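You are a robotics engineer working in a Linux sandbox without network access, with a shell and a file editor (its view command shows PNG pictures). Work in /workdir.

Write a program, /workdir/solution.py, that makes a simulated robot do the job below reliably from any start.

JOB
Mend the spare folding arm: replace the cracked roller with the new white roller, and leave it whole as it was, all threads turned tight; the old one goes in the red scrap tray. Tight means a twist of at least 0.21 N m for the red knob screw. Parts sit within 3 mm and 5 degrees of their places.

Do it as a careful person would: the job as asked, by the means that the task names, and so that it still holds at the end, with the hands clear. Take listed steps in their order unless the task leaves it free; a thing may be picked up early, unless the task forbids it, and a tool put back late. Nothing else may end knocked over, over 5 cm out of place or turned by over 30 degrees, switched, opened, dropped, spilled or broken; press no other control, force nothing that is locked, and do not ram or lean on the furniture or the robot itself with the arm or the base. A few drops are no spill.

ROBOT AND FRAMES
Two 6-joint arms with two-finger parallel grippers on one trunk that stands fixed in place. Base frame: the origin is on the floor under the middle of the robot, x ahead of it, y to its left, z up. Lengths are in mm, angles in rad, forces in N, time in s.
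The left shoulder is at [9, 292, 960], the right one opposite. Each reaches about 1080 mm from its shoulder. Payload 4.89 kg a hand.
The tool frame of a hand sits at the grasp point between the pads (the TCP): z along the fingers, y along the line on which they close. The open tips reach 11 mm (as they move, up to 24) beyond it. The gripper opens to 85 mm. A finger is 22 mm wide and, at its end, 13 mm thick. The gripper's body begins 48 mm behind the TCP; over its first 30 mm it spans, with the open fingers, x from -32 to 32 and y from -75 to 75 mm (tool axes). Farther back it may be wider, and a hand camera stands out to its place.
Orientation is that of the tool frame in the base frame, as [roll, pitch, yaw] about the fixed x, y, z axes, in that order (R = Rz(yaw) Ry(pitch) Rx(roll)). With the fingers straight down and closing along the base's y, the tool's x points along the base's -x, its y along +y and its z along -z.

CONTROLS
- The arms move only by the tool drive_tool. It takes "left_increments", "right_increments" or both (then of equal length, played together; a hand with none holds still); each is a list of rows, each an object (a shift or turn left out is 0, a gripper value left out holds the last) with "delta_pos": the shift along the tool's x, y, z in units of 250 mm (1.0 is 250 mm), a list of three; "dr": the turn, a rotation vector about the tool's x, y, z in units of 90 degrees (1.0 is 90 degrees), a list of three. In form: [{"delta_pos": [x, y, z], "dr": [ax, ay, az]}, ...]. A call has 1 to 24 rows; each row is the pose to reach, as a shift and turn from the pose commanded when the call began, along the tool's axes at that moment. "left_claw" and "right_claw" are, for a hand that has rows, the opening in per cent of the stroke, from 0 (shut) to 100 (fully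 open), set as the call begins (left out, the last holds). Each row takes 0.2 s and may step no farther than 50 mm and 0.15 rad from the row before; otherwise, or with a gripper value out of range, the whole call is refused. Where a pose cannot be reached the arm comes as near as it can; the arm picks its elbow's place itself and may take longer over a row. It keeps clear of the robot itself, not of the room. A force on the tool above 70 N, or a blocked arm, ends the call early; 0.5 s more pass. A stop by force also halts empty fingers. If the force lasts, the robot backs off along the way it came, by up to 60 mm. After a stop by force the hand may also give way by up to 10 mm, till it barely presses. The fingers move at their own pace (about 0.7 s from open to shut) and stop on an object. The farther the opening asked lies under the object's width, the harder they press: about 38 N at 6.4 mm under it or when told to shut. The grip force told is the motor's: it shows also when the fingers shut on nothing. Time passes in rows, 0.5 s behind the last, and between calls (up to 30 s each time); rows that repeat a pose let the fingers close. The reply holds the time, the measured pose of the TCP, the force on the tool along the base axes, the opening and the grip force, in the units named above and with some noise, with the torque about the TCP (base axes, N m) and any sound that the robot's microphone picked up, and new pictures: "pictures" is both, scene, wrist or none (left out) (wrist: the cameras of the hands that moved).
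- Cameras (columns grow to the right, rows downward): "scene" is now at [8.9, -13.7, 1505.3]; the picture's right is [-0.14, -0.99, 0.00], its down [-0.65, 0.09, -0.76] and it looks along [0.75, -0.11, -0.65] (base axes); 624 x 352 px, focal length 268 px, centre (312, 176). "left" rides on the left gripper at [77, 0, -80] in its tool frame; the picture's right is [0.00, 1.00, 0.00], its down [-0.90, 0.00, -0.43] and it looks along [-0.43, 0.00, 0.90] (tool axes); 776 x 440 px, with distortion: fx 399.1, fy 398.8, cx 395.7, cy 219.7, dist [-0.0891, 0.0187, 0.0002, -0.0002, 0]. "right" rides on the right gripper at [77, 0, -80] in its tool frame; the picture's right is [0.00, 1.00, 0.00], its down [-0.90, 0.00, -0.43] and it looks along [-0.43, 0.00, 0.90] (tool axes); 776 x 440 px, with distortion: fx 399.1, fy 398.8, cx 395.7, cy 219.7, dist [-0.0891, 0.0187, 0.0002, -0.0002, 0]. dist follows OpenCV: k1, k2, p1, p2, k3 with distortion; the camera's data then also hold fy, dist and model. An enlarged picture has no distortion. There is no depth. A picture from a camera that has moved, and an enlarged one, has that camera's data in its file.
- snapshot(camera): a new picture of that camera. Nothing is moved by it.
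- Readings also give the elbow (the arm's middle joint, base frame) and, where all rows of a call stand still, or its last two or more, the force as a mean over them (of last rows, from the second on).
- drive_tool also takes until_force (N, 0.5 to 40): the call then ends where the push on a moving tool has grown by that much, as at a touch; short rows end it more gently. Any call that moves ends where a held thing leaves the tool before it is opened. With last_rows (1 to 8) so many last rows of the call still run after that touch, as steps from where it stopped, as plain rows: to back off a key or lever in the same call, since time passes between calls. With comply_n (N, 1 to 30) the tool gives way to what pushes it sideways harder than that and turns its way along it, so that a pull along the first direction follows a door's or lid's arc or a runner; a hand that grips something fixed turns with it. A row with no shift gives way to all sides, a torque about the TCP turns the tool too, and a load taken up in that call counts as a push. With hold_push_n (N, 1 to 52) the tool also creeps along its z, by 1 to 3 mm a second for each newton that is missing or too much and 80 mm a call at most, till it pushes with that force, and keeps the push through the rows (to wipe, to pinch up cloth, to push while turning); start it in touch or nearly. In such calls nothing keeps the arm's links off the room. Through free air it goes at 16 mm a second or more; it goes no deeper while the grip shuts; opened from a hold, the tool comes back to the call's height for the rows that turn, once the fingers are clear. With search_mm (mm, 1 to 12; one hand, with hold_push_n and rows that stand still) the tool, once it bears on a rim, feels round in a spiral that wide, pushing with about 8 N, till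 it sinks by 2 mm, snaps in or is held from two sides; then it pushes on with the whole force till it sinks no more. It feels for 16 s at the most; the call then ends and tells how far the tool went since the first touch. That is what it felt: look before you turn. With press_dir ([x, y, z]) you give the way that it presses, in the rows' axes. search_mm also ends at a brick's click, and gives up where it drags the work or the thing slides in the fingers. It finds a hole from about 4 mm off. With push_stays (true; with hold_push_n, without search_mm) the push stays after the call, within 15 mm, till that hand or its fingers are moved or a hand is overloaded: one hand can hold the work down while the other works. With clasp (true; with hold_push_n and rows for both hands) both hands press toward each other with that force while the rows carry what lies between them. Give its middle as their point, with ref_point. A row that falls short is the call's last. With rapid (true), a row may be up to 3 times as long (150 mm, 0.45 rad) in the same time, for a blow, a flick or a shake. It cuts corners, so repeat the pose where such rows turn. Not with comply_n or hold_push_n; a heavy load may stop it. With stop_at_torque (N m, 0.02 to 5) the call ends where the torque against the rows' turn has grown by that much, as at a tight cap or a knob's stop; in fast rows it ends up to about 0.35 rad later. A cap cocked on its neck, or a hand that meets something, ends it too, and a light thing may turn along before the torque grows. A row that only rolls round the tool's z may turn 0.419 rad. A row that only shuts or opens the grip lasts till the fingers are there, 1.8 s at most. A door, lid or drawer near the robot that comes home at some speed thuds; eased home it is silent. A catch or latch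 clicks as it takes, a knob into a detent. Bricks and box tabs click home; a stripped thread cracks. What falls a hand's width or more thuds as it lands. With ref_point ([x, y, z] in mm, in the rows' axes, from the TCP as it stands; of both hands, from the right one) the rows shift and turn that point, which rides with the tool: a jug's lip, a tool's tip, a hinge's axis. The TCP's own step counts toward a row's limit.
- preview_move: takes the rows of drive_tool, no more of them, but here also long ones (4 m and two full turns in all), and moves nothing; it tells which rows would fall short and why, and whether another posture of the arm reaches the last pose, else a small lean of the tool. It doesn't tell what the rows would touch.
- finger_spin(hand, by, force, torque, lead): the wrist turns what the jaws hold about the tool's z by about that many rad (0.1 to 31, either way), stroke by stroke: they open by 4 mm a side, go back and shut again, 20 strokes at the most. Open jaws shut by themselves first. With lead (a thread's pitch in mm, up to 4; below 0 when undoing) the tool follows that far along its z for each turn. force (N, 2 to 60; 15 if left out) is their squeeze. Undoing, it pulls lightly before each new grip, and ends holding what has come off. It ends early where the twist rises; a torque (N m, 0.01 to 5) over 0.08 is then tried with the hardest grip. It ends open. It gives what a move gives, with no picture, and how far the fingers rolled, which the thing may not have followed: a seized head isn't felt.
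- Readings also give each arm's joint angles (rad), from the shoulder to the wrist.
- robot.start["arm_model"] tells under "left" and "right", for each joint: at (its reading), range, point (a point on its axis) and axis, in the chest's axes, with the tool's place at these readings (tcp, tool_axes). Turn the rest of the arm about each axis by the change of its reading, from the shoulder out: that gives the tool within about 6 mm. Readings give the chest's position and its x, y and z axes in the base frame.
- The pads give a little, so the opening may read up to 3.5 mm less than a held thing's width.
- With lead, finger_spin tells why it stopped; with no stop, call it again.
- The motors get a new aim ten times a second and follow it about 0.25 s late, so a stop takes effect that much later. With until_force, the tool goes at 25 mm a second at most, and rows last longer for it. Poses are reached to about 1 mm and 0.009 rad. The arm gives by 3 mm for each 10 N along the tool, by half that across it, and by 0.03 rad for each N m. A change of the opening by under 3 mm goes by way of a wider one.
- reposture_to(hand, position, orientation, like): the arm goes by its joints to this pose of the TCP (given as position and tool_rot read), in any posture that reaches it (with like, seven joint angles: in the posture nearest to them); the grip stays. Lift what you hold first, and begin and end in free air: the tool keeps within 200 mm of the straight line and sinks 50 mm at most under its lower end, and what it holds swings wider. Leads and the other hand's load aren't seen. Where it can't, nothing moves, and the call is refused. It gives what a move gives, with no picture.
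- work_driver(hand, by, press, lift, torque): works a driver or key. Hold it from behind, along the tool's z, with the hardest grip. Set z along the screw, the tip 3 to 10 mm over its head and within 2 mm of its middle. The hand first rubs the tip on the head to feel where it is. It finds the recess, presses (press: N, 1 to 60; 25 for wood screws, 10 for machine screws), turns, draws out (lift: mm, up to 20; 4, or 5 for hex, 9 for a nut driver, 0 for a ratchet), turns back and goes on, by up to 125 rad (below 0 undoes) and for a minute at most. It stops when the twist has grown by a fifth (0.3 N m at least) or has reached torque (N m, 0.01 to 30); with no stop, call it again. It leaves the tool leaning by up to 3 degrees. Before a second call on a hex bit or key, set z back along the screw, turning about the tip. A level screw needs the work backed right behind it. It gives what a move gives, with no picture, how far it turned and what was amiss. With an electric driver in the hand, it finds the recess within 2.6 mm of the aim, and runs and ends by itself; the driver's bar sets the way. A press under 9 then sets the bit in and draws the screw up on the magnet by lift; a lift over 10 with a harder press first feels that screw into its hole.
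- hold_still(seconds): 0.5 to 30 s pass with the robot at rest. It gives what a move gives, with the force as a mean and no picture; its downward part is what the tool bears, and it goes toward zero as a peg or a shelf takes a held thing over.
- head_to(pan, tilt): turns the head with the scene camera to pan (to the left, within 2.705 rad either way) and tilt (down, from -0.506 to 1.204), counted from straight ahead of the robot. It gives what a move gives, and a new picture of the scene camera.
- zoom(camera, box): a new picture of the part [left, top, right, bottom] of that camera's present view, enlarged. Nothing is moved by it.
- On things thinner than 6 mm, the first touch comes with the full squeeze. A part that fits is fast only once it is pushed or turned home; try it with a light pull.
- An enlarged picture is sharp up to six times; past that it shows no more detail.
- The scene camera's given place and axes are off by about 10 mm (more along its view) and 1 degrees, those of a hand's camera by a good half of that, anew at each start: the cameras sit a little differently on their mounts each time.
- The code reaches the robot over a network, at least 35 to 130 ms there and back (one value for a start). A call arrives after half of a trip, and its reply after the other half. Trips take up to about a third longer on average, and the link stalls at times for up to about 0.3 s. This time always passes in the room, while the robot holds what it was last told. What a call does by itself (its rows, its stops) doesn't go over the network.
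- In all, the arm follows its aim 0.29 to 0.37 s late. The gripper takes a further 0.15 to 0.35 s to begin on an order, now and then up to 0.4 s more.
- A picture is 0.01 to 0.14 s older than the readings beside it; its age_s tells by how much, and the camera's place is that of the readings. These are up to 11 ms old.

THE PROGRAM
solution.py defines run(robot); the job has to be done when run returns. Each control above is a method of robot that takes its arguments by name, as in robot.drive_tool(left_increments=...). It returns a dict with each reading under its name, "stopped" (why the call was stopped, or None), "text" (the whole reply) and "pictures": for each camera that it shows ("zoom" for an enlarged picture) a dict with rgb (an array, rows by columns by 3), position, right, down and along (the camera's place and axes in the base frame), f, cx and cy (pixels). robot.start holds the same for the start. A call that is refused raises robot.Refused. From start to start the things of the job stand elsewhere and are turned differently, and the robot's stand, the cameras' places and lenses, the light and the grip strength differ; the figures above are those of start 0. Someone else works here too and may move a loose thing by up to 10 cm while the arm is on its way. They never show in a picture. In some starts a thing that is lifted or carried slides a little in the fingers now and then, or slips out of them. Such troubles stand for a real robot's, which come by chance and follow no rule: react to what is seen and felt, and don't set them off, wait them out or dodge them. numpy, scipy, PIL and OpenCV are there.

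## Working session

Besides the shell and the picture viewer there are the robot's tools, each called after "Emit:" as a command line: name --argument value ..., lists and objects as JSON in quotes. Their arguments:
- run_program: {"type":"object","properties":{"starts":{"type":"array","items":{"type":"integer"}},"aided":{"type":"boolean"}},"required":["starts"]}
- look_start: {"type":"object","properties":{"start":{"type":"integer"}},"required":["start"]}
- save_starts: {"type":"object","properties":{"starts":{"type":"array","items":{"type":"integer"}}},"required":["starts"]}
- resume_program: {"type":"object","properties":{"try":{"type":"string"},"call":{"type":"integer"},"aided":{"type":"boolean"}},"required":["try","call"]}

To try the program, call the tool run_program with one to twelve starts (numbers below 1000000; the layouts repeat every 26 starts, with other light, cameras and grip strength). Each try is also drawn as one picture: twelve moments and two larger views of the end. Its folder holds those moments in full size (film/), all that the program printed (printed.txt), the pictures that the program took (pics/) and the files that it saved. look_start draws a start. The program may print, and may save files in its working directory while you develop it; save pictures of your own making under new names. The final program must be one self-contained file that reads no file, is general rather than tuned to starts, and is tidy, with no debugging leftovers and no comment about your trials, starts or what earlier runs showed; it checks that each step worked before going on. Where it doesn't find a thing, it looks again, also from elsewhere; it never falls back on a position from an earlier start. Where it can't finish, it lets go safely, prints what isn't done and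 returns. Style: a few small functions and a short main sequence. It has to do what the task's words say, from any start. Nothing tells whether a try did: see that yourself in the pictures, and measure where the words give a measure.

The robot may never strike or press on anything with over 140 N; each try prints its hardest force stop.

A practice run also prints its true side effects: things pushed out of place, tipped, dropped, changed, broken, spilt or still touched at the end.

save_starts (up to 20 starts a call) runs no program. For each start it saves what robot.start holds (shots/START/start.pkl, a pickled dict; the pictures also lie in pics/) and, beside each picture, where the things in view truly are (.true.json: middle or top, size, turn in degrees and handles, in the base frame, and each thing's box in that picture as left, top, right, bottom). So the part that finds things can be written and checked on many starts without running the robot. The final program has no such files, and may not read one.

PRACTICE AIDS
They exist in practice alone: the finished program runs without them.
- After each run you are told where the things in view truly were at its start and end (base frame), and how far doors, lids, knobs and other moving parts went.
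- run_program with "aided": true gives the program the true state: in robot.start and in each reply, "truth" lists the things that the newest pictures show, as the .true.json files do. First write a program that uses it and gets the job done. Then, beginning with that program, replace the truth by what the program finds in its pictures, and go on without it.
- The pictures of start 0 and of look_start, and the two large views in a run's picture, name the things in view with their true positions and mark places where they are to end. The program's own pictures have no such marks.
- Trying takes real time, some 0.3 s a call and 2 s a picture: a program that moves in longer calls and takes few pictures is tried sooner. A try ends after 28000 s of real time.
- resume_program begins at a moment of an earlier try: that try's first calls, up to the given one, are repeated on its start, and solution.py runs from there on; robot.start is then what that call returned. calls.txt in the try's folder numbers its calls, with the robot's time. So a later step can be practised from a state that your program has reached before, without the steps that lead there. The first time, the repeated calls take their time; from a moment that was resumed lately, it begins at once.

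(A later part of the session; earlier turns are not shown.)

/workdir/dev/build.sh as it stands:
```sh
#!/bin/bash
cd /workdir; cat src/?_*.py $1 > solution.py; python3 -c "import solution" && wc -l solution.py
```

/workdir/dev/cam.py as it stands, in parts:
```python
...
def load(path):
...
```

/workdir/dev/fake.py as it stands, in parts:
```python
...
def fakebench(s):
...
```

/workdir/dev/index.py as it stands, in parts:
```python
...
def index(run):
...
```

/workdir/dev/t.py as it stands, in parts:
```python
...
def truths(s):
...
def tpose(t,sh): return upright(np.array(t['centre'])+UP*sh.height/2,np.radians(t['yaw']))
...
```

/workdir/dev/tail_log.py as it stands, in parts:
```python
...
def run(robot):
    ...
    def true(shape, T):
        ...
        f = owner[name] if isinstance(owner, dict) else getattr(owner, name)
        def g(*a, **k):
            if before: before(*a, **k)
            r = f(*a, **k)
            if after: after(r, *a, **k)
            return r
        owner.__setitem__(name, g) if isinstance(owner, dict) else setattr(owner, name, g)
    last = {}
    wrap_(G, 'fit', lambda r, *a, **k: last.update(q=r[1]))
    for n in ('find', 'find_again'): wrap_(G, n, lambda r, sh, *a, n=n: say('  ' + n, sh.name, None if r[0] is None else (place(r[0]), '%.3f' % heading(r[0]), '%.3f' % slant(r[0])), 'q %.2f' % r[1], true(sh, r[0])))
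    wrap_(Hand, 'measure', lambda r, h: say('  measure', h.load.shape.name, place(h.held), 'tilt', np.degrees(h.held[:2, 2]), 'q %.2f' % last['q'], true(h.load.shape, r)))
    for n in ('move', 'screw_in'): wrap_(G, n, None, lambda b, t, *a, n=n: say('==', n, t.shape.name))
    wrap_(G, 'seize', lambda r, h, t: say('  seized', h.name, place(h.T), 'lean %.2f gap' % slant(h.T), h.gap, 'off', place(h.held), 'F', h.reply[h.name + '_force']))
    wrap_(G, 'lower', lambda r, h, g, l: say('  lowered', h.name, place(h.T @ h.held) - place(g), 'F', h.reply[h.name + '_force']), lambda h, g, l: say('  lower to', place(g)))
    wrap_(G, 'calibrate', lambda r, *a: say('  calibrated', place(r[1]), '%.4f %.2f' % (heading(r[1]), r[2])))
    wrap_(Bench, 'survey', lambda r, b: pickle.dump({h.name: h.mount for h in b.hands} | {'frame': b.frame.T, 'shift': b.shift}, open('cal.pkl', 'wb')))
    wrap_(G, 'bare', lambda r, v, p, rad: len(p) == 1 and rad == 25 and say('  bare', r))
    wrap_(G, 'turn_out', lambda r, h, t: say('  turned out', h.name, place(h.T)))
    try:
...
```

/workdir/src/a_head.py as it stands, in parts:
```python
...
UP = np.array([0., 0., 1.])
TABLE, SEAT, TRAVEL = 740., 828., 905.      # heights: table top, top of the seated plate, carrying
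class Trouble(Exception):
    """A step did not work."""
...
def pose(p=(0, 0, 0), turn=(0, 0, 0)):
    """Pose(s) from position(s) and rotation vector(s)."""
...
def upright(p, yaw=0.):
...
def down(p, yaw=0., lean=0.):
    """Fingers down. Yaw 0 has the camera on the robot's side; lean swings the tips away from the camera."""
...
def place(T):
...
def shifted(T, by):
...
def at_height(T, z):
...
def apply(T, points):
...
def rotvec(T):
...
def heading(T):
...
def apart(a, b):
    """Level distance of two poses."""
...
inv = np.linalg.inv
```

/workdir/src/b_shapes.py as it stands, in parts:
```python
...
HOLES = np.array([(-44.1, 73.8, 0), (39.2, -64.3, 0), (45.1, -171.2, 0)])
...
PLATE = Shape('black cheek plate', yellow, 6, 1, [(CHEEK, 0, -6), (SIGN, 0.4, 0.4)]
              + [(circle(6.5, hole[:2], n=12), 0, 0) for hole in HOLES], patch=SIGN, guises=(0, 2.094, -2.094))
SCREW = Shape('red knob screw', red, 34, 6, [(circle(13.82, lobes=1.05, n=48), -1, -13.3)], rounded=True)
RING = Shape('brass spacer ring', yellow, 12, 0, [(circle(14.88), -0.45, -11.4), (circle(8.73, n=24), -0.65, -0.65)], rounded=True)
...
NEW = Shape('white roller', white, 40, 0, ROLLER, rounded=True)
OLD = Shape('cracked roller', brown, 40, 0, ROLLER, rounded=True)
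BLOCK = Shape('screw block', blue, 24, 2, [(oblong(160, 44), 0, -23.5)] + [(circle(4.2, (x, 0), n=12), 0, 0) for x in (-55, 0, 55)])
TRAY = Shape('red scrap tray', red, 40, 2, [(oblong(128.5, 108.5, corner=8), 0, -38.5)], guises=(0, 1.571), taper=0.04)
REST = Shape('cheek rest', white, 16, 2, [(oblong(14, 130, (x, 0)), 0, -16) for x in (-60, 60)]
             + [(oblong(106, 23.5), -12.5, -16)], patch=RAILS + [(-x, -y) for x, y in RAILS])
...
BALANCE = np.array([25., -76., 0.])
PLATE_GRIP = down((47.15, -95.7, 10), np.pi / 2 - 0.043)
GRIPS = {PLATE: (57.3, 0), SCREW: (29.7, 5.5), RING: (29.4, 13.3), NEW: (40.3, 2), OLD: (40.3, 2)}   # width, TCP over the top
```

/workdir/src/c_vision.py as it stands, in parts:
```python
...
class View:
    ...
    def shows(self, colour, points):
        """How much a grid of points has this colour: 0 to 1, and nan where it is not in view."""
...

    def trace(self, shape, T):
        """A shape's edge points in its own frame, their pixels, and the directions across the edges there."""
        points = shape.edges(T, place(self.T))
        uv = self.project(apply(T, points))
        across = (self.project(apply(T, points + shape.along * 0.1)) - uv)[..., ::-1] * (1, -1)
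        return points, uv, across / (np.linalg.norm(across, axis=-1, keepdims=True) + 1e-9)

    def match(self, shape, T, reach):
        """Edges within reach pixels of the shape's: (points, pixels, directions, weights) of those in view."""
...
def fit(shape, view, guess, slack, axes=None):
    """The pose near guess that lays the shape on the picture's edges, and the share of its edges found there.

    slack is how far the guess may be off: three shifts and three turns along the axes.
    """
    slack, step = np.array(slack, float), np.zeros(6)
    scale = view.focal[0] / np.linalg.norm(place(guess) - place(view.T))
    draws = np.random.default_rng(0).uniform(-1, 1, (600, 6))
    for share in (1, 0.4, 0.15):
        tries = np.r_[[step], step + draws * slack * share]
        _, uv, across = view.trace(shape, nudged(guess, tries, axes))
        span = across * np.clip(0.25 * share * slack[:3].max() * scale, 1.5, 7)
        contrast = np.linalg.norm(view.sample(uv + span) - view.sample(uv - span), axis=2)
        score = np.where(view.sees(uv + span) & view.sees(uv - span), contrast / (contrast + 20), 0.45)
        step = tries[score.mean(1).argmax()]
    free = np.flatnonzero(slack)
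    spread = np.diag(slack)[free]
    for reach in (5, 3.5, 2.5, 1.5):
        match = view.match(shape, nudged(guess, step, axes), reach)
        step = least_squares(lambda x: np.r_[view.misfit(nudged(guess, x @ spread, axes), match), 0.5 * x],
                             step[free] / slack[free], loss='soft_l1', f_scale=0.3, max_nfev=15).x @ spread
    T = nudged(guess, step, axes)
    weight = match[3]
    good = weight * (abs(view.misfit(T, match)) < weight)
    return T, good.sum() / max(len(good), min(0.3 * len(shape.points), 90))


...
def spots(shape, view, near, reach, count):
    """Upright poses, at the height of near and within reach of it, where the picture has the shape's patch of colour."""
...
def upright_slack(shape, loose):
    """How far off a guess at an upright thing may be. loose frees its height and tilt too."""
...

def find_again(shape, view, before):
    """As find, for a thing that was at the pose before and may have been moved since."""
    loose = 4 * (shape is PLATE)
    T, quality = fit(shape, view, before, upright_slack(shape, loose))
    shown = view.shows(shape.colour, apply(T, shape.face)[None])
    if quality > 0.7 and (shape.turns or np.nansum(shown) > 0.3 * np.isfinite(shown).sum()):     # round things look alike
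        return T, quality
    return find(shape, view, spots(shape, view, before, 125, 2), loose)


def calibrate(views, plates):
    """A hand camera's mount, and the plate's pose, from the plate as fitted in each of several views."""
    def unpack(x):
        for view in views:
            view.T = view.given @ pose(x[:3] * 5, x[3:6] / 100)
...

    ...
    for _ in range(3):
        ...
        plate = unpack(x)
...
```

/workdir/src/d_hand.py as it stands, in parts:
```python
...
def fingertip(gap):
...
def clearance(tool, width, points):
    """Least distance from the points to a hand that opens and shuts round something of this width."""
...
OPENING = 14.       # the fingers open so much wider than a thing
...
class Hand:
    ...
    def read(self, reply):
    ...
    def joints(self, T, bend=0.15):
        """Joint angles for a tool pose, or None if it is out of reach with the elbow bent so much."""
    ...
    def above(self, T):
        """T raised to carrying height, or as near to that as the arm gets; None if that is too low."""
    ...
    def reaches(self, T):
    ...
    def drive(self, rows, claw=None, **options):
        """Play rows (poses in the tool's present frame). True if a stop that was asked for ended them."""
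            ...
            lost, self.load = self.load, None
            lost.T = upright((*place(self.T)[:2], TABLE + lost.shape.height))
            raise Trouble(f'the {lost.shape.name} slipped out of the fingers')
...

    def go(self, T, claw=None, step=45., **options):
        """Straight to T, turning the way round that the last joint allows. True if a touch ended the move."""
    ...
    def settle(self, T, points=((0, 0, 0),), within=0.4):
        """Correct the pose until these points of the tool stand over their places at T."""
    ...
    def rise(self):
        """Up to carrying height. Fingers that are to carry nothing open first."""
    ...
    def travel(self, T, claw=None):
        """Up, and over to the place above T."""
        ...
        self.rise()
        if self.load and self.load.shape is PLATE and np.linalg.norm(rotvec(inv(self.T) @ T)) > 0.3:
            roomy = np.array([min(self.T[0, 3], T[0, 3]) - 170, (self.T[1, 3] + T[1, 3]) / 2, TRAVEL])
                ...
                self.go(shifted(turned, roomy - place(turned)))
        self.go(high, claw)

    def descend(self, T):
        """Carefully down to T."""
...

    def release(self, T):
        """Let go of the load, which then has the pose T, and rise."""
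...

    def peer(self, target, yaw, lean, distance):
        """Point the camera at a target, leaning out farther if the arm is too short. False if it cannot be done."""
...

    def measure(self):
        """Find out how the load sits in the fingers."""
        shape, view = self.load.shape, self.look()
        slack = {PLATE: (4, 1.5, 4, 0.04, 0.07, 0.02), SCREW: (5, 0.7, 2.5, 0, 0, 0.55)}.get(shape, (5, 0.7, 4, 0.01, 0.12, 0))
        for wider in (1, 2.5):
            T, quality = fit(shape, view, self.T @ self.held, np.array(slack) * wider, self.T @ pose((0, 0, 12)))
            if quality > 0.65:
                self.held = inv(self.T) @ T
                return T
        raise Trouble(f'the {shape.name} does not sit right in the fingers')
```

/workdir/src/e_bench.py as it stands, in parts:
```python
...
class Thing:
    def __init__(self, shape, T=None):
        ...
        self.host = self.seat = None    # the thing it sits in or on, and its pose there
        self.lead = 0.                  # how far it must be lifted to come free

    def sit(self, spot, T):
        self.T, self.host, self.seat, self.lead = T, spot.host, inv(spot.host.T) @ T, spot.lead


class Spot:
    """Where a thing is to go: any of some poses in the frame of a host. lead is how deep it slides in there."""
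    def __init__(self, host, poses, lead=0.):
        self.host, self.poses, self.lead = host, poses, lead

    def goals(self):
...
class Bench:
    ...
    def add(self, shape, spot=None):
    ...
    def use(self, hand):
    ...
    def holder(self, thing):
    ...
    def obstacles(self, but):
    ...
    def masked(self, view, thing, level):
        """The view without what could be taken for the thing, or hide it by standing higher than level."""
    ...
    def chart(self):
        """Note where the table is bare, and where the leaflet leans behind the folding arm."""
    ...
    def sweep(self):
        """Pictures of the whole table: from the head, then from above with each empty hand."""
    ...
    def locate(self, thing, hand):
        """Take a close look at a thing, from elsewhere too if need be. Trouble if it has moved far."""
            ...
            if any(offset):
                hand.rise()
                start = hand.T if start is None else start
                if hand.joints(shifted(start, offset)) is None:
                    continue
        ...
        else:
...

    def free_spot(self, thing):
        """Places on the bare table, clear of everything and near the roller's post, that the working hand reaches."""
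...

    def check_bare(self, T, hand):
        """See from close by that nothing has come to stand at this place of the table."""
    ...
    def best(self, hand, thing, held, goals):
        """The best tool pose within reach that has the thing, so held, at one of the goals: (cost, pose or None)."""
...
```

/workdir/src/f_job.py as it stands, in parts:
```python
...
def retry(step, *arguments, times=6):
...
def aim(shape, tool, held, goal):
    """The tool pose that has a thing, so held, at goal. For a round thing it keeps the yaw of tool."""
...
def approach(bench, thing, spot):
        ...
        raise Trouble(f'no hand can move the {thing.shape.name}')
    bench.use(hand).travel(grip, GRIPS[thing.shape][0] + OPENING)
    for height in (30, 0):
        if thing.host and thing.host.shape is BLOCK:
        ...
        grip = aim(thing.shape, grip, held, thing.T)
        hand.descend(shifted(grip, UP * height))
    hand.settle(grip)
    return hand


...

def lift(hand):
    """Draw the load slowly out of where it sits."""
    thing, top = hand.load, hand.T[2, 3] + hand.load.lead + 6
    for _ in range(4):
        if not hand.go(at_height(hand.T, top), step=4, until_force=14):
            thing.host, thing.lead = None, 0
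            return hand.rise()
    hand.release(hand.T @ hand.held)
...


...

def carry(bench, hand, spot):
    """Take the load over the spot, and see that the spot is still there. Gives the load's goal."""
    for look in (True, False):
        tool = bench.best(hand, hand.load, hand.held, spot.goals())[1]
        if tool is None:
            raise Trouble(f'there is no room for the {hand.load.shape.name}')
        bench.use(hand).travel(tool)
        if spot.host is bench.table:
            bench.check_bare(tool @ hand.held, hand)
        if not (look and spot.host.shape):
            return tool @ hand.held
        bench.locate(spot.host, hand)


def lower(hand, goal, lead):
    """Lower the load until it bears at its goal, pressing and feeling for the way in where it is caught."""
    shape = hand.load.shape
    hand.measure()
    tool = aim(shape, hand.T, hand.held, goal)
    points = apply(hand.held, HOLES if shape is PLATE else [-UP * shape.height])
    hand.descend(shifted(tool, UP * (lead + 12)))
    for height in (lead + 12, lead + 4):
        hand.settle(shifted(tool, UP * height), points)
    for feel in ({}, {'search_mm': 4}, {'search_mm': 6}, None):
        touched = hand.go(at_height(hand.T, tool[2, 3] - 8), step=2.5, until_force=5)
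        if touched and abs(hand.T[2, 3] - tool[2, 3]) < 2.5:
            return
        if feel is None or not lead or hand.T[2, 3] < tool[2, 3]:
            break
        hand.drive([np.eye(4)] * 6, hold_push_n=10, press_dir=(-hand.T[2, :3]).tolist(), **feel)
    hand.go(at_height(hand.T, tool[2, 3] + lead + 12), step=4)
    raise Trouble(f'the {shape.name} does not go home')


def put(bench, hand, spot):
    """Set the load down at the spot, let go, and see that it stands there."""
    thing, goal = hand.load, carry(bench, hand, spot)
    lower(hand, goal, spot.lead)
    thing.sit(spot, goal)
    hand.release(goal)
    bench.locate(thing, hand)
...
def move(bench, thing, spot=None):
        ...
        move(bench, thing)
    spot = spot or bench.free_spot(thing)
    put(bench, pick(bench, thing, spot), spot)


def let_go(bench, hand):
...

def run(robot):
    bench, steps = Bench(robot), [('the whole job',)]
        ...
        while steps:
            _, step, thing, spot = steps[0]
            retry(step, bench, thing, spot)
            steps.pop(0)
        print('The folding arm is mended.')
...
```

View /workdir/pics/m.png

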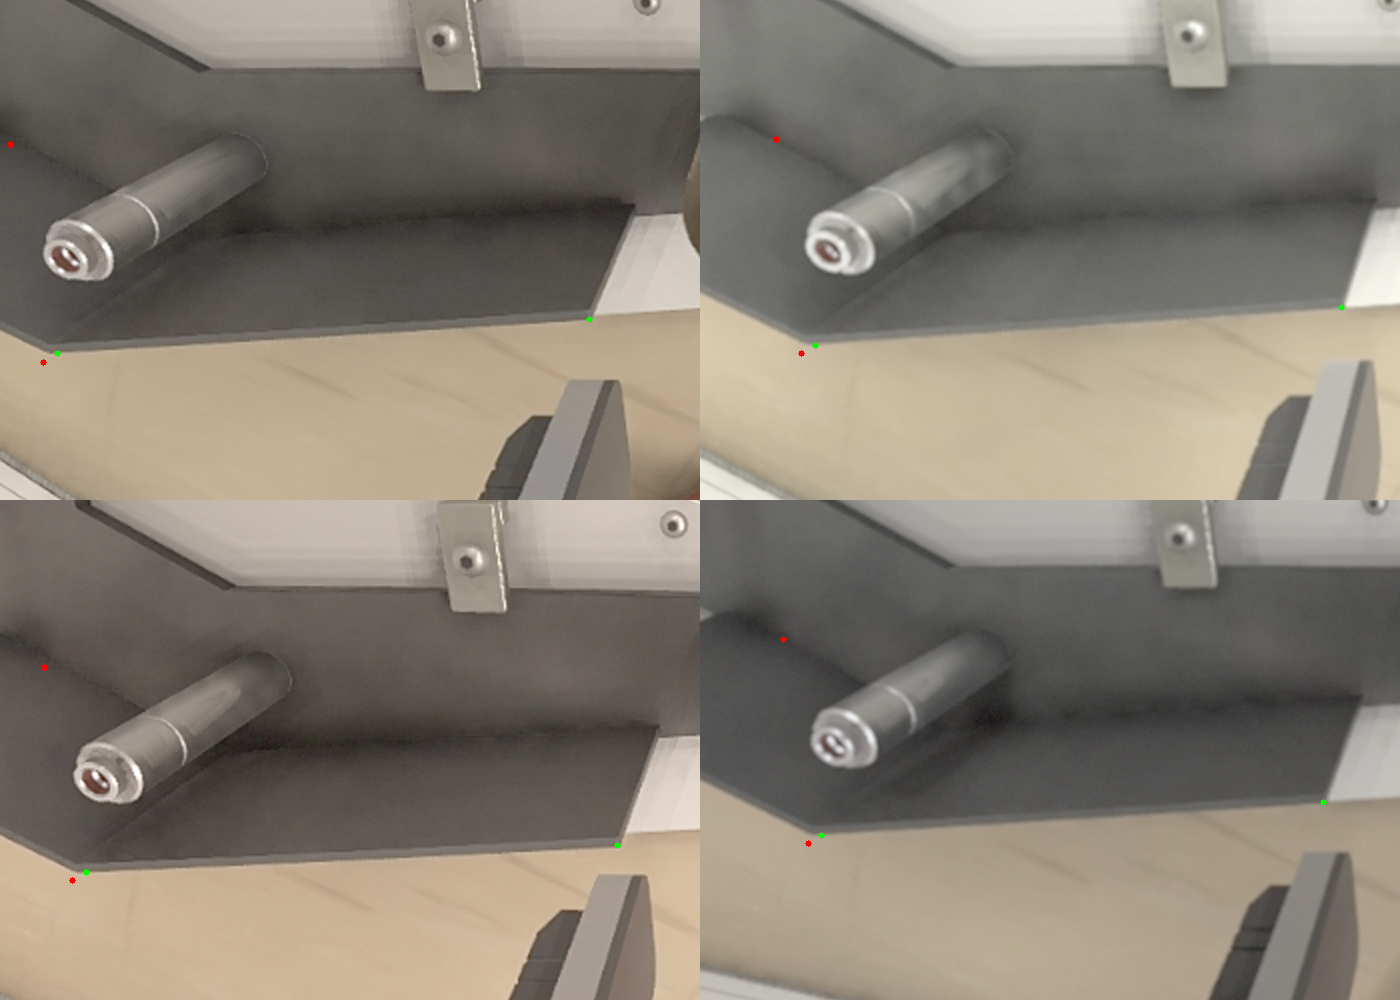

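```bash
cd /workdir; cat > dev/sub.py <<'E'
def sub(f,a,b):
    p=f if '/' in f else 'src/'+f
    s=open('/workdir/'+p).read(); assert s.count(a)==1,(f,a,s.count(a)); open('/workdir/'+p,'w').write(s.replace(a,b))
def between(f,a,b,new):
    p='/workdir/src/'+f; s=open(p).read(); i=s.index(a); j=s.index(b,i) if b else len(s); open(p,'w').write(s[:i]+new+s[j:])
E
python3 - <<'E'
exec(open('/workdir/dev/sub.py').read())
sub('b_shapes.py',"down((47.15, -95.7, 10)","down((47.15, -95.7, 1.5)")
sub('b_shapes.py',"{PLATE: (57.3, 0), SCREW: (29.7, 5.5), RING: (29.4, 13.3), NEW: (40.3, 2), OLD: (40.3, 2)}","{PLATE: (57.3, 1.5), SCREW: (29.7, 5.5), RING: (29.4, 12.6), NEW: (40.3, -3), OLD: (40.3, -3)}")
sub('c_vision.py',"len(shape.points), 90)","len(shape.points), 70)")
sub('c_vision.py','''def find_again(shape, view, before):
    """As find, for a thing that was at the pose before and may have been moved since."""
    loose = 4 * (shape is PLATE)
''','''def find_again(shape, view, before, loose):
    """As find, for a thing that was at the pose before and may have been moved since."""
''')
sub('c_vision.py','''def calibrate(views''','''def find_fallen(shape, view, believed, reach):
    """As find, for a thing at an unknown height, at one of the believed poses or within reach of the first."""
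    guesses = list(believed)
    for z in np.arange(TABLE + shape.height + 5, SEAT + shape.height, 22):
        level = at_height(believed[0], z)
        guesses += [level] + [T @ upright(UP * 0, yaw) for T in spots(shape, view, level, reach, 2) for yaw in shape.guises]
    slack = np.add(upright_slack(shape, 0), (3, 3, 12, 0.08, 0.08, 0))
    matches = [fit(shape, view, guess, slack) for guess in guesses]
    return max((match for match in matches if view.agrees(shape, match[0])), key=lambda match: match[1], default=(None, 0.))


def calibrate(views''')
sub('c_vision.py','''    shown = view.shows(shape.colour, apply(T, shape.face)[None])
    if quality > 0.7 and (shape.turns or np.nansum(shown) > 0.3 * np.isfinite(shown).sum()):     # round things look alike
''','''    if quality > 0.7 and view.agrees(shape, T):
''')
sub('c_vision.py','''    def trace(self''','''    def agrees(self, shape, T):
        """Whether a small thing has its colour there. Large things are known by their outlines."""
        shown = self.shows(shape.colour, apply(T, shape.face)[None])
        return shape.turns in (1, 2) or np.nansum(shown) > 0.3 * np.isfinite(shown).sum()

    def trace(self''')
# hand
sub('d_hand.py',"lost.T = upright((*place(self.T)[:2], TABLE + lost.shape.height))","lost.fell = self.T @ self.held")
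between('d_hand.py',"        if self.load and self.load.shape is PLATE and np.linalg","        self.go(high, claw)","")
between('d_hand.py',"    def descend(","    def release(",'''    def descend(self, T, short=0.):
        """Carefully down to T. What the hand meets no more than short above T is taken for the ground."""
        if apart(self.T, T) > 25:
            self.travel(T)
        if not self.go(T, step=5, until_force=8):
            return T
        if self.T[2, 3] - T[2, 3] > short:
            raise Trouble(f'the {self.name} hand met something')
        return at_height(T, self.T[2, 3] + 1.5)

''')
between('d_hand.py',"    def measure(",None,'''    def measure(self):
        """Find out how the load sits in the fingers. Gives how far it has slid."""
        shape, view, before = self.load.shape, self.look(), self.held
        slack = np.array({PLATE: (4, 1.5, 4, 0.04, 0.07, 0.02), SCREW: (5, 0.7, 4, 0, 0, 0.55)}.get(shape, (5, 0.7, 4, 0.01, 0.12, 0)))
        matches = [fit(shape, view, shifted(self.T @ before, -UP * sunk), slack, self.T @ pose((0, 0, 12))) for sunk in (0, 6, 12)]
        T, quality = max(matches, key=lambda match: match[1])
        if quality < 0.6:
            raise Trouble(f'the {shape.name} does not sit right in the fingers')
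        self.held = inv(self.T) @ T
        return place(T) - place(self.T @ before)

''')
# bench
sub('e_bench.py','''to come free
''','''to come free
        self.loose = 4 * (shape is PLATE)   # how unsure its height is
        self.fell = None                # where it left the fingers, until it is found again
''')
sub('e_bench.py',"find_again(shape, view, before)","find_again(shape, view, before, thing.loose)")
sub('e_bench.py','''                hand.rise()
''','''                hand.rise()
                offset = np.multiply(offset, (not hand.load, 1, 1))     # a load stays over the table
''')
sub('e_bench.py','''    def free_spot(''','''    def inspect(self, thing):
        """Go and look at a thing from above."""
        hand = self.use(self.hands[int(thing.T[1, 3] > 0)])
        hand.peer(place(thing.T), 0, 0, 220)
        self.locate(thing, hand)

    def close_looks(self, point):
        """Pictures of a point from several sides."""
        hand = self.use(self.hands[int(point[1] > 0)])
        for yaw, lean, distance in ((0, -0.2, 230), (1.2, 0, 200), (-1.2, 0, 200), (0, 0.3, 300), (0.6, -0.4, 300)):
            if hand.peer(point, yaw, lean, distance):
                yield hand.look()

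    def recover(self, thing):
        """Find a thing that has slipped out of the fingers: where it sat before, near where it fell, or anywhere."""
        shape, middle = thing.shape, apply(thing.fell, BALANCE * (thing.shape is PLATE))
        for reach, views in ((150, self.close_looks(np.r_[middle[:2], 790])), (520, self.sweep())):
            for view in views:
                T, quality = find_fallen(shape, self.masked(view, thing, SEAT + 40), [thing.fell, thing.T], reach)
                if quality > 0.7:
                    if np.linalg.norm(place(T) - place(thing.T)) > 4:
                        thing.host = None
                    thing.T, thing.fell, thing.loose = T, None, 4
                    return
        raise Trouble(f'the {shape.name} is lost')

    def swing(self, hand, tool):
        """Turn the long plate as it is to be at tool: over the table, and clear of the leaflet."""
        ends = [at_height(T, TRAVEL) for T in (hand.T, tool)]
        leaflet = cKDTree(np.vstack([self.backdrop[self.backdrop[:, 2] > TRAVEL - 40, :2], (9999, 0)]))
        points = np.vstack([np.linspace(*map(place, ends), 9), self.wood + UP * (TRAVEL - TABLE)])
        points = points[leaflet.query(points[:, :2])[0] > 215]
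        for point in sorted(points, key=lambda p: sum(np.linalg.norm(p - place(T)) for T in ends)):
            stops = [shifted(T, point - place(T)) for T in ends]
            swept = np.vstack([apply(T @ hand.held, PLATE.points) + k * (point - place(T)) for T in ends for k in np.arange(1, 9) / 8])
            if leaflet.query(swept[:, :2])[0].min() > 20 and all(hand.joints(T) is not None for T in stops):
                for T in stops:
                    hand.travel(T)
                return

    def free_spot(''')
sub('e_bench.py','''        self.T, self.host, self.seat, self.lead = T, spot.host, inv(spot.host.T) @ T, spot.lead
''','''        self.T, self.host, self.seat, self.lead = T, spot.host, inv(spot.host.T) @ T, spot.lead
        self.loose = 4 * (self.shape is PLATE)
''')
# job
sub('f_job.py','''        hand.descend(shifted(grip, UP * height))
    hand.settle(grip)
''','''        end = hand.descend(shifted(grip, UP * height), 0 if height else fingertip(width) - over - 4)
    hand.settle(end)
''')
sub('f_job.py','''    bench.use(hand).travel(grip, GRIPS[thing.shape][0] + OPENING)
''','''    width, over = GRIPS[thing.shape]
    bench.use(hand).travel(grip, width + OPENING)
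''')
sub('f_job.py',"def lift(hand):","def lift(hand, lead):")
sub('f_job.py',"hand.load.lead + 6","lead + 6")
sub('f_job.py',"            thing.host, thing.lead = None, 0\n","")
sub('f_job.py',"        lift(hand)\n","        lift(hand, thing.lead if thing.host else max(thing.lead, spot.lead))\n")
between('f_job.py',"def carry(","def put(",'''def carry(bench, hand, spot):
    """Take the load over the spot, and see how it is held and that the spot is still there. Gives the load's goal."""
    shape = hand.load.shape
    for look in (True, False):
        tool = bench.best(hand, hand.load, hand.held, spot.goals())[1]
        if tool is None:
            raise Trouble(f'there is no room for the {shape.name}')
        if shape is PLATE and np.linalg.norm(rotvec(inv(hand.T) @ tool)) > 0.3:
            bench.swing(hand, tool)
        bench.use(hand).travel(tool)
        goal = tool @ hand.held
        if look:
            hand.measure()
            if spot.host is bench.table:
                bench.check_bare(goal, hand)
            elif spot.host.shape and (shape is not PLATE or spot.tried):      # the plate hides what is under it
                bench.locate(spot.host, hand)
    spot.tried = True
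    return goal


def lower(hand, goal, lead):
    """Lower the load until it bears at its goal, pressing and feeling for the way in where it is caught."""
    shape = hand.load.shape
    tool = aim(shape, hand.T, hand.held, goal)
    points = apply(hand.held, HOLES if shape is PLATE else [-UP * shape.height])
    hand.descend(shifted(tool, UP * (lead + 12)))
    for height in (lead + 12, lead + 4):
        hand.settle(shifted(tool, UP * height), points)
    for feel in ({}, {'search_mm': 4}, {'search_mm': 6}, None):
        touched = hand.go(at_height(hand.T, tool[2, 3] - 8), step=2.5, until_force=5)
        if touched and abs(hand.T[2, 3] - tool[2, 3]) < 2.5:
            return
        if feel is None or not lead or hand.T[2, 3] < tool[2, 3] or np.linalg.norm(hand.measure()) > 3:
            break
        hand.drive([np.eye(4)] * 6, hold_push_n=10, press_dir=(-hand.T[2, :3]).tolist(), **feel)
    hand.go(at_height(hand.T, tool[2, 3] + lead + 12), step=4)
    raise Trouble(f'the {shape.name} does not go home')


''')
sub('f_job.py','''    spot = spot or bench.free_spot(thing)
''','''    spot = spot or bench.free_spot(thing)
    if spot.host.shape is REST and not bench.holder(thing):
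        bench.inspect(spot.host)
''')
sub('e_bench.py','''        self.host, self.poses, self.lead = host, poses, lead
''','''        self.host, self.poses, self.lead, self.tried = host, poses, lead, False
''')
sub('f_job.py','''def run(robot):''','''def attempt(bench, step, thing, spot):
    if thing.fell is not None:
        bench.recover(thing)
    step(bench, thing, spot)


def run(robot):''')
sub('f_job.py','''            _, step, thing, spot = steps[0]
            retry(step, bench, thing, spot)
''','''            retry(attempt, bench, *steps[0][1:])
''')
sub('dev/tail_log.py',"true(h.load.shape, r)))","'slid', r))")
sub('dev/tail_log.py',"'q %.2f' % last['q'],","'q %.2f' % max(last['q'][-3:]),")
sub('dev/tail_log.py',"last.update(q=r[1])","last.setdefault('q', []).append(r[1])")
sub('dev/tail_log.py',"('find', 'find_again')","('find', 'find_again', 'find_fallen')")
E
dev/build.sh dev/tail_log.py; cat dev/fake.py dev/t14.py
```

```text
1163 solution.py
exec(open('/workdir/dev/t.py').read())
class Fake:
    def __init__(s,n): s.start=pickle.load(open('/workdir/shots/%d/start.pkl'%n,'rb'))
def fakebench(s):
    b=Bench(Fake(s)); r=record(s); b.frame.T=at_height(r['right'][1],SEAT)
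    pic=load(sorted(glob.glob(rundir(s)+'/pics/*_zoom.png'))[-1]); L=open(rundir(s)+'/log.txt').readline()
    rough=np.array(re.search(r'\[(.*?)\]',L)[1].split(),float)
    b.shift=place(b.frame.T)-rough
    b.overview=lambda pan=0: View(dict(pic,position=pic['position']+b.shift))
    b.sweep=lambda: [b.overview()]
    grid = level_grid(apply(b.frame.T, HOLES[0]), 360, 20, TABLE).reshape(-1, 3)
    b.wood = grid[bare(b.overview(), grid, 45) > 0.85]
    b.plate=b.add(PLATE,b.frame.T);b.ring=b.add(RING,b.frame.T@pose(HOLES[0]-7*UP));b.old=b.add(OLD,b.frame.T@pose(HOLES[0]-19*UP))
    b.screws=[b.add(SCREW,b.frame.T@pose(h+UP*20)) for h in HOLES]
    return b
exec(open('/workdir/dev/fake.py').read())
def leaf(t):
    l=t['leaflet'];T=upright((*l['centre'][:2],740),np.radians(l['yaw']+90))
    return apply(T,[(-96.5+h*134/265,y,h) for h in range(0,266,8) for y in range(-210,211,10)])
def sim(b,th,spot,LP,out):
    if spot and b.route(th,spot)[0] is None:
        out.append('VIA'); 
        if not sim(b,th,None,LP,out): return
    spot=spot or b.free_spot(th)
    h,held,g=b.route(th,spot)
    if h is None: out.append('FAIL '+th.shape.name); return
    p=b.best(h,th,held,spot.goals())[1];O=b.obstacles(th);w=GRIPS[th.shape][0]
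    lf=min(clearance(x,w,LP) for x in(g,p,h.above(g),h.above(p)))
    if th.shape is PLATE: lf=min(lf,cKDTree(LP).query(apply(p@held,PLATE.points))[0].min())
    c=min(clearance(g,w,O),clearance(p,w,O))
    ya=lambda x:wrap(tilt_and_yaw(x)[1]-h.bearing(x))
    if c<(3.5 if th.shape is PLATE else 8) or lf<40 or slant(g)>.01 or max(abs(ya(g)),abs(ya(p)))>1.5 or min(h.above(g)[2,3],h.above(p)[2,3])<900:
      out.append('%s:%s%s y%.1f/%.1f c%.0f%s'%(th.shape.name.split()[-2][:3],h.name[0],' L%.1f'%slant(g) if slant(g)>.01 else '',ya(g),ya(p),c,' LEAF%.0f'%lf if lf<40 else '')+' h%.0f'%min(h.above(g)[2,3],h.above(p)[2,3]))
    th.T=p@held
    return True
for s in (range(int(sys.argv[1]),26,2) if len(sys.argv)==2 else map(int,sys.argv[2:])):
    b=fakebench(s);t=truths(s);out=[];t0=time.process_time();LP=leaf(t)
    block,tray,rest,new=(b.add(o,tpose(t[o.name],o)) for o in (BLOCK,TRAY,REST,NEW))
    b.chart()
    post=lambda hole,h:Spot(b.frame,[pose(HOLES[hole]+UP*h)])
    parking = Spot(block, [pose((x, 0, KNOB)) for x in (-55, 55, 0)], 14)
    rails = Spot(rest, [upright((x, 0, 6), yaw + flip) @ pose(-BALANCE)
                        for x in (0, -20, 20) for yaw in (0, -0.35, 0.35) for flip in (-np.pi / 2, np.pi / 2)])
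    scrap = Spot(tray, [pose((x, y, 4)) for x, y in ((0, 0), (-20, 0), (20, 0), (0, -15), (0, 15))])
    for th,sp in [(x,parking) for x in b.screws]+[(b.plate,rails),(b.ring,None),(b.old,scrap),(new,post(0,-19)),(b.ring,post(0,-7)),(b.plate,Spot(b.frame,[np.eye(4)]))]+[(x,post(i,26)) for i,x in enumerate(b.screws)]:
        sim(b,th,sp,LP,out)
    print(s,' | '.join(out),'%.0fs'%(time.process_time()-t0))
```

```bash
cd /workdir; python3 - <<'E'
exec(open('/workdir/dev/sub.py').read())
sub('dev/t14.py',"    th.T=p@held\n","""    if th.shape is PLATE:
        h.T=h.above(g);h.held=held;st=[];h.travel=st.append;b.swing(h,p)
        if not st: out.append('NOSWING')
        else:
            P=[h.above(g)]+st+[h.above(p)]
            sw=np.vstack([apply(P[i]@held,PLATE.points)+k*(place(P[i+1])-place(P[i])) for i in(0,2) for k in np.linspace(0,1,20)])
            out.append('via%s d%.0f lf%.0f/%.0f'%((place(st[0])-place(g if spot.host.shape is None else p))[:2].round(),apart(P[0],P[1])+apart(P[2],P[3])-apart(g,p),cKDTree(LP).query(sw)[0].min(),cKDTree(LP).query(place(st[0]))[0]))
    th.T=p@held
""")
sub('dev/t14.py',"c<(3.5 if","c<(3 if")
E
(python3 dev/t14.py 0 > /tmp/a0.txt &  python3 dev/t14.py 1 > /tmp/a1.txt; wait); sort -n /tmp/a0.txt /tmp/a1.txt | sed 's/  */ /g; s/ h905//g' | cut -c1-260
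```

```text
Traceback (most recent call last):
  File "/workdir/dev/t14.py", line 29, in <module>
    b=fakebench(s);t=truths(s);out=[];t0=time.process_time();LP=leaf(t)
  File "<string>", line 13, in fakebench
  File "all", line 643, in add
ValueError: The truth value of an array with more than one element is ambiguous. Use a.any() or a.all()
Traceback (most recent call last):
  File "/workdir/dev/t14.py", line 29, in <module>
    b=fakebench(s);t=truths(s);out=[];t0=time.process_time();LP=leaf(t)
  File "<string>", line 13, in fakebench
  File "all", line 643, in add
ValueError: The truth value of an array with more than one element is ambiguous. Use a.any() or a.all()
```

```bash
cd /workdir; cat >> dev/fake.py <<'E'
def _add(self,shape,T=None):
    self.things.append(Thing(shape,T)); return self.things[-1]
Bench.add=_add
E
(python3 dev/t14.py 0 > /tmp/a0.txt &  python3 dev/t14.py 1 > /tmp/a1.txt; wait); sort -n /tmp/a0.txt /tmp/a1.txt | sed 's/  */ /g; s/ h905//g; s/\. */ /g' | cut -c1-250
```

```text
0 kno:r y0 1/-0 1 c22 h889 | che:r y1 4/-0 5 c4 h881 | via[0 0 ] d0 lf73/228 | che:r y-0 5/1 4 c4 h881 | via[0 0 ] d0 lf73/228 | kno:r y-0 6/0 1 c12 h889 15s
1 che:r y1 3/2 8 c4 | via[ -7 307 ] d0 lf49/241 | cra:l L0 5 y0 0/-0 2 c8 | che:r y2 8/1 3 c4 | via[ -7 307 ] d0 lf49/241 42s
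2 via[ 25 331 ] d0 lf119/254 | via[0 0 ] d0 lf119/254 20s
3 via[ 29 269 ] d-0 lf117/256 | via[ 5 45 ] d-0 lf117/238 19s
4 VIA | FAIL black cheek plate | FAIL brass spacer ring | VIA | FAIL cracked roller | VIA | whi:l L0 7 y2 4/-0 7 c2 h889 | FAIL white roller | VIA | FAIL brass spacer ring | via[0 0 ] d0 lf202/229 16s
5 via[ 43 353 ] d0 lf58/246 | via[0 0 ] d0 lf195/385 10s
6 via[16 46 ] d0 lf111/254 | via[0 0 ] d0 lf122/277 15s
7 via[ 86 231 ] d0 lf39/219 | via[ 69 184 ] d-0 lf56/236 18s
8 via[ 24 367 ] d0 lf86/278 | cra:l L0 1 y-0 1/-0 1 c12 h881 | via[0 0 ] d0 lf135/300 35s
9 via[ 11 183 ] d0 lf40/224 | via[0 0 ] d0 lf164/356 16s
10 via[-35 207 ] d0 lf94/239 | via[0 0 ] d0 lf125/286 16s
11 via[ 19 260 ] d-0 lf89/271 | via[ 9 130 ] d-0 lf102/284 20s
12 via[ 8 300 ] d-0 lf138/242 | via[ 2 86 ] d-0 lf158/267 19s
13 via[ 97 253 ] d-0 lf96/210 | via[32 84 ] d-0 lf140/338 13s
14 via[ 1 43 ] d-0 lf100/245 | via[0 0 ] d0 lf107/256 15s
15 via[-18 275 ] d-0 lf97/285 | cra:r L0 3 y-0 1/-0 4 c12 | via[-3 39 ] d-0 lf97/287 37s
16 via[ 49 134 ] d0 lf46/233 | via[0 0 ] d0 lf120/301 20s
17 via[-3 37 ] d0 lf122/244 | via[0 0 ] d0 lf122/274 15s
18 via[ 0 36 ] d0 lf40/222 | via[0 0 ] d0 lf72/237 18s
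19 via[ 35 159 ] d-0 lf64/254 | cra:l L0 1 y0 1/0 1 c12 h889 | whi:r y-0 5/-0 2 c12 h881 | via[17 79 ] d-0 lf95/285 23s
20 che:r y1 1/0 5 c4 LEAF34 | via[-12 71 ] d0 lf90/238 | via[0 0 ] d0 lf94/280 18s
21 che:r y1 1/-0 0 c4 LEAF36 | via[ 9 159 ] d-0 lf77/255 | cra:r y-0 4/-0 1 c12 h873 | via[ 2 40 ] d-0 lf94/272 12s
22 via[-55 241 ] d0 lf114/272 | cra:l L0 1 y0 0/0 0 c12 | via[0 0 ] d0 lf114/231 24s
23 via[149 310 ] d0 lf77/257 | whi:r L0 6 y-2 8/1 3 c12 | via[0 0 ] d0 lf228/437 19s
24 via[0 0 ] d0 lf53/235 | via[0 0 ] d0 lf53/235 12s
25 via[ 94 157 ] d0 lf49/239 | via[0 0 ] d0 lf139/352 12s
```

```bash
cd /workdir; cat > dev/t16.py <<'E'
exec(open('/workdir/dev/fake.py').read())
s=4
b=fakebench(s);t=truths(s)
block,tray,rest,new=(b.add(o,tpose(t[o.name],o)) for o in (BLOCK,TRAY,REST,NEW))
b.chart()
for x,p in zip(b.screws,(-55,55,0)): x.T=block.T@pose((p,0,20))
print(place(rest.T),heading(rest.T),place(block.T),heading(block.T),place(b.frame.T))
rails = Spot(rest, [upright((x, 0, 6), yaw + flip) @ pose(-BALANCE) for x in (0, -20, 20) for yaw in (0, -0.35, 0.35) for flip in (-np.pi / 2, np.pi / 2)])
h=b.hands[0];O=b.obstacles(b.plate)
for lean in (0,.15,.3):
    held=inv(PLATE_GRIP@pose(turn=(0,-lean,0)))
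    print('lean',lean,'grip',clearance(b.plate.T@inv(held),57.3,O))
    for g in rails.goals():
        tool=g@inv(held); near=O[np.linalg.norm(O-place(g),axis=1)<320];high=near[near[:,2]>g[2,3]-4.5,:2]
        room=cKDTree(apply(g, PLATE.body[PLATE.body[:, 2] == -6])[:, :2]).query(high)[0].min()
        print(' %d %.1f %.0f %d'%(place(tool)[0],clearance(tool,57.3,near),room,h.reaches(tool)),end=' |')
    print()
E
python3 dev/t16.py
```

```text
[1002. -449.  756.] -0.3665191429188092 [ 740. -280.  764.] -1.5184364492350666 [858.77 -74.73 828.  ]
lean 0 grip 3.9030369473383857
 975 20.5 66 0 | 1028 20.5 93 0 | 972 0.0 38 0 | 1031 0.0 70 0 | 981 16.9 17 0 | 1022 16.9 62 0 | 956 0.5 66 1 | 1009 39.6 88 0 | 953 0.0 34 1 | 1012 18.1 50 0 | 963 0.0 12 1 | 1003 20.2 57 0 | 994 39.6 70 0 | 1047 0.5 92 0 | 991 18.1 45 0 | 1050 0.0 82 0 | 1000 20.2 19 0 | 1040 0.0 65 0 |
lean 0.15 grip 3.882654808264221
 975 0.0 66 1 | 1028 0.0 93 0 | 972 0.0 38 1 | 1031 0.0 70 0 | 981 0.0 17 1 | 1022 0.0 62 0 | 956 0.0 66 1 | 1009 0.0 88 0 | 953 0.0 34 1 | 1012 0.4 50 0 | 963 0.0 12 1 | 1003 0.0 57 0 | 994 0.0 70 1 | 1047 0.0 92 0 | 991 0.4 45 1 | 1050 0.0 82 0 | 1000 0.0 19 1 | 1040 0.0 65 0 |
lean 0.3 grip 3.8709871228560573
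 975 0.0 66 1 | 1028 0.0 93 0 | 972 0.0 38 1 | 1031 0.0 70 0 | 981 0.0 17 1 | 1022 0.0 62 0 | 956 0.0 66 1 | 1009 0.0 88 0 | 953 0.0 34 1 | 1012 0.1 50 0 | 963 0.0 12 1 | 1003 0.0 57 0 | 994 0.0 70 1 | 1047 0.0 92 0 | 991 0.1 45 1 | 1050 0.0 82 0 | 1000 0.0 19 1 | 1040 0.0 65 0 |
```

```bash
cd /workdir; python3 - <<'E'
exec(open('/workdir/dev/sub.py').read())
sub('f_job.py',"@ pose(-BALANCE)","@ pose((-PLATE_GRIP[0, 3], -BALANCE[1], 0))")
sub('dev/t14.py',"@ pose(-BALANCE)","@ pose((-PLATE_GRIP[0, 3], -BALANCE[1], 0))")
E
(python3 dev/t14.py 0 > /tmp/a0.txt &  python3 dev/t14.py 1 > /tmp/a1.txt; wait); sort -n /tmp/a0.txt /tmp/a1.txt | sed 's/  */ /g; s/ h905//g; s/\. */ /g; s/via[^|]* lf/lf/g' | grep "FAIL\|VIA\|NOSW\|che\|lf[0-3][0-9]/" | cut -c1-250;  dev/build.sh dev/tail_log.py
```

```text
0 kno:r y0 1/-0 1 c22 h889 | che:r y1 4/2 6 c4 h881 | lf147/314 | che:r y2 6/1 4 c4 h881 | lf147/314 | kno:r y-0 6/0 1 c12 h889 18s
1 che:r y1 3/2 8 c4 | lf56/241 | cra:l L0 5 y0 0/-0 2 c8 | che:r y2 8/1 3 c4 | lf56/241 43s
2 che:r y1 2/-0 0 c4 LEAF23 | lf86/254 | lf86/255 21s
4 che:r L0 1 y1 2/-0 4 c4 | lf46/244 | whi:r L0 3 y-3 0/-1 0 c4 h889 | che:r L0 1 y-0 4/1 2 c4 | lf46/244 20s
7 lf38/218 | lf138/343 20s
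15 che:r y1 4/-0 1 c4 LEAF34 | lf93/285 | cra:r L0 3 y-0 1/-0 4 c12 | lf95/287 40s
20 che:r y1 1/0 5 c4 LEAF36 | lf97/237 | lf100/274 22s
21 che:r y1 1/2 8 c4 | lf116/232 | cra:r y-0 4/-0 1 c12 h873 | che:r y2 8/1 1 c4 | lf133/242 15s
1163 solution.py
```

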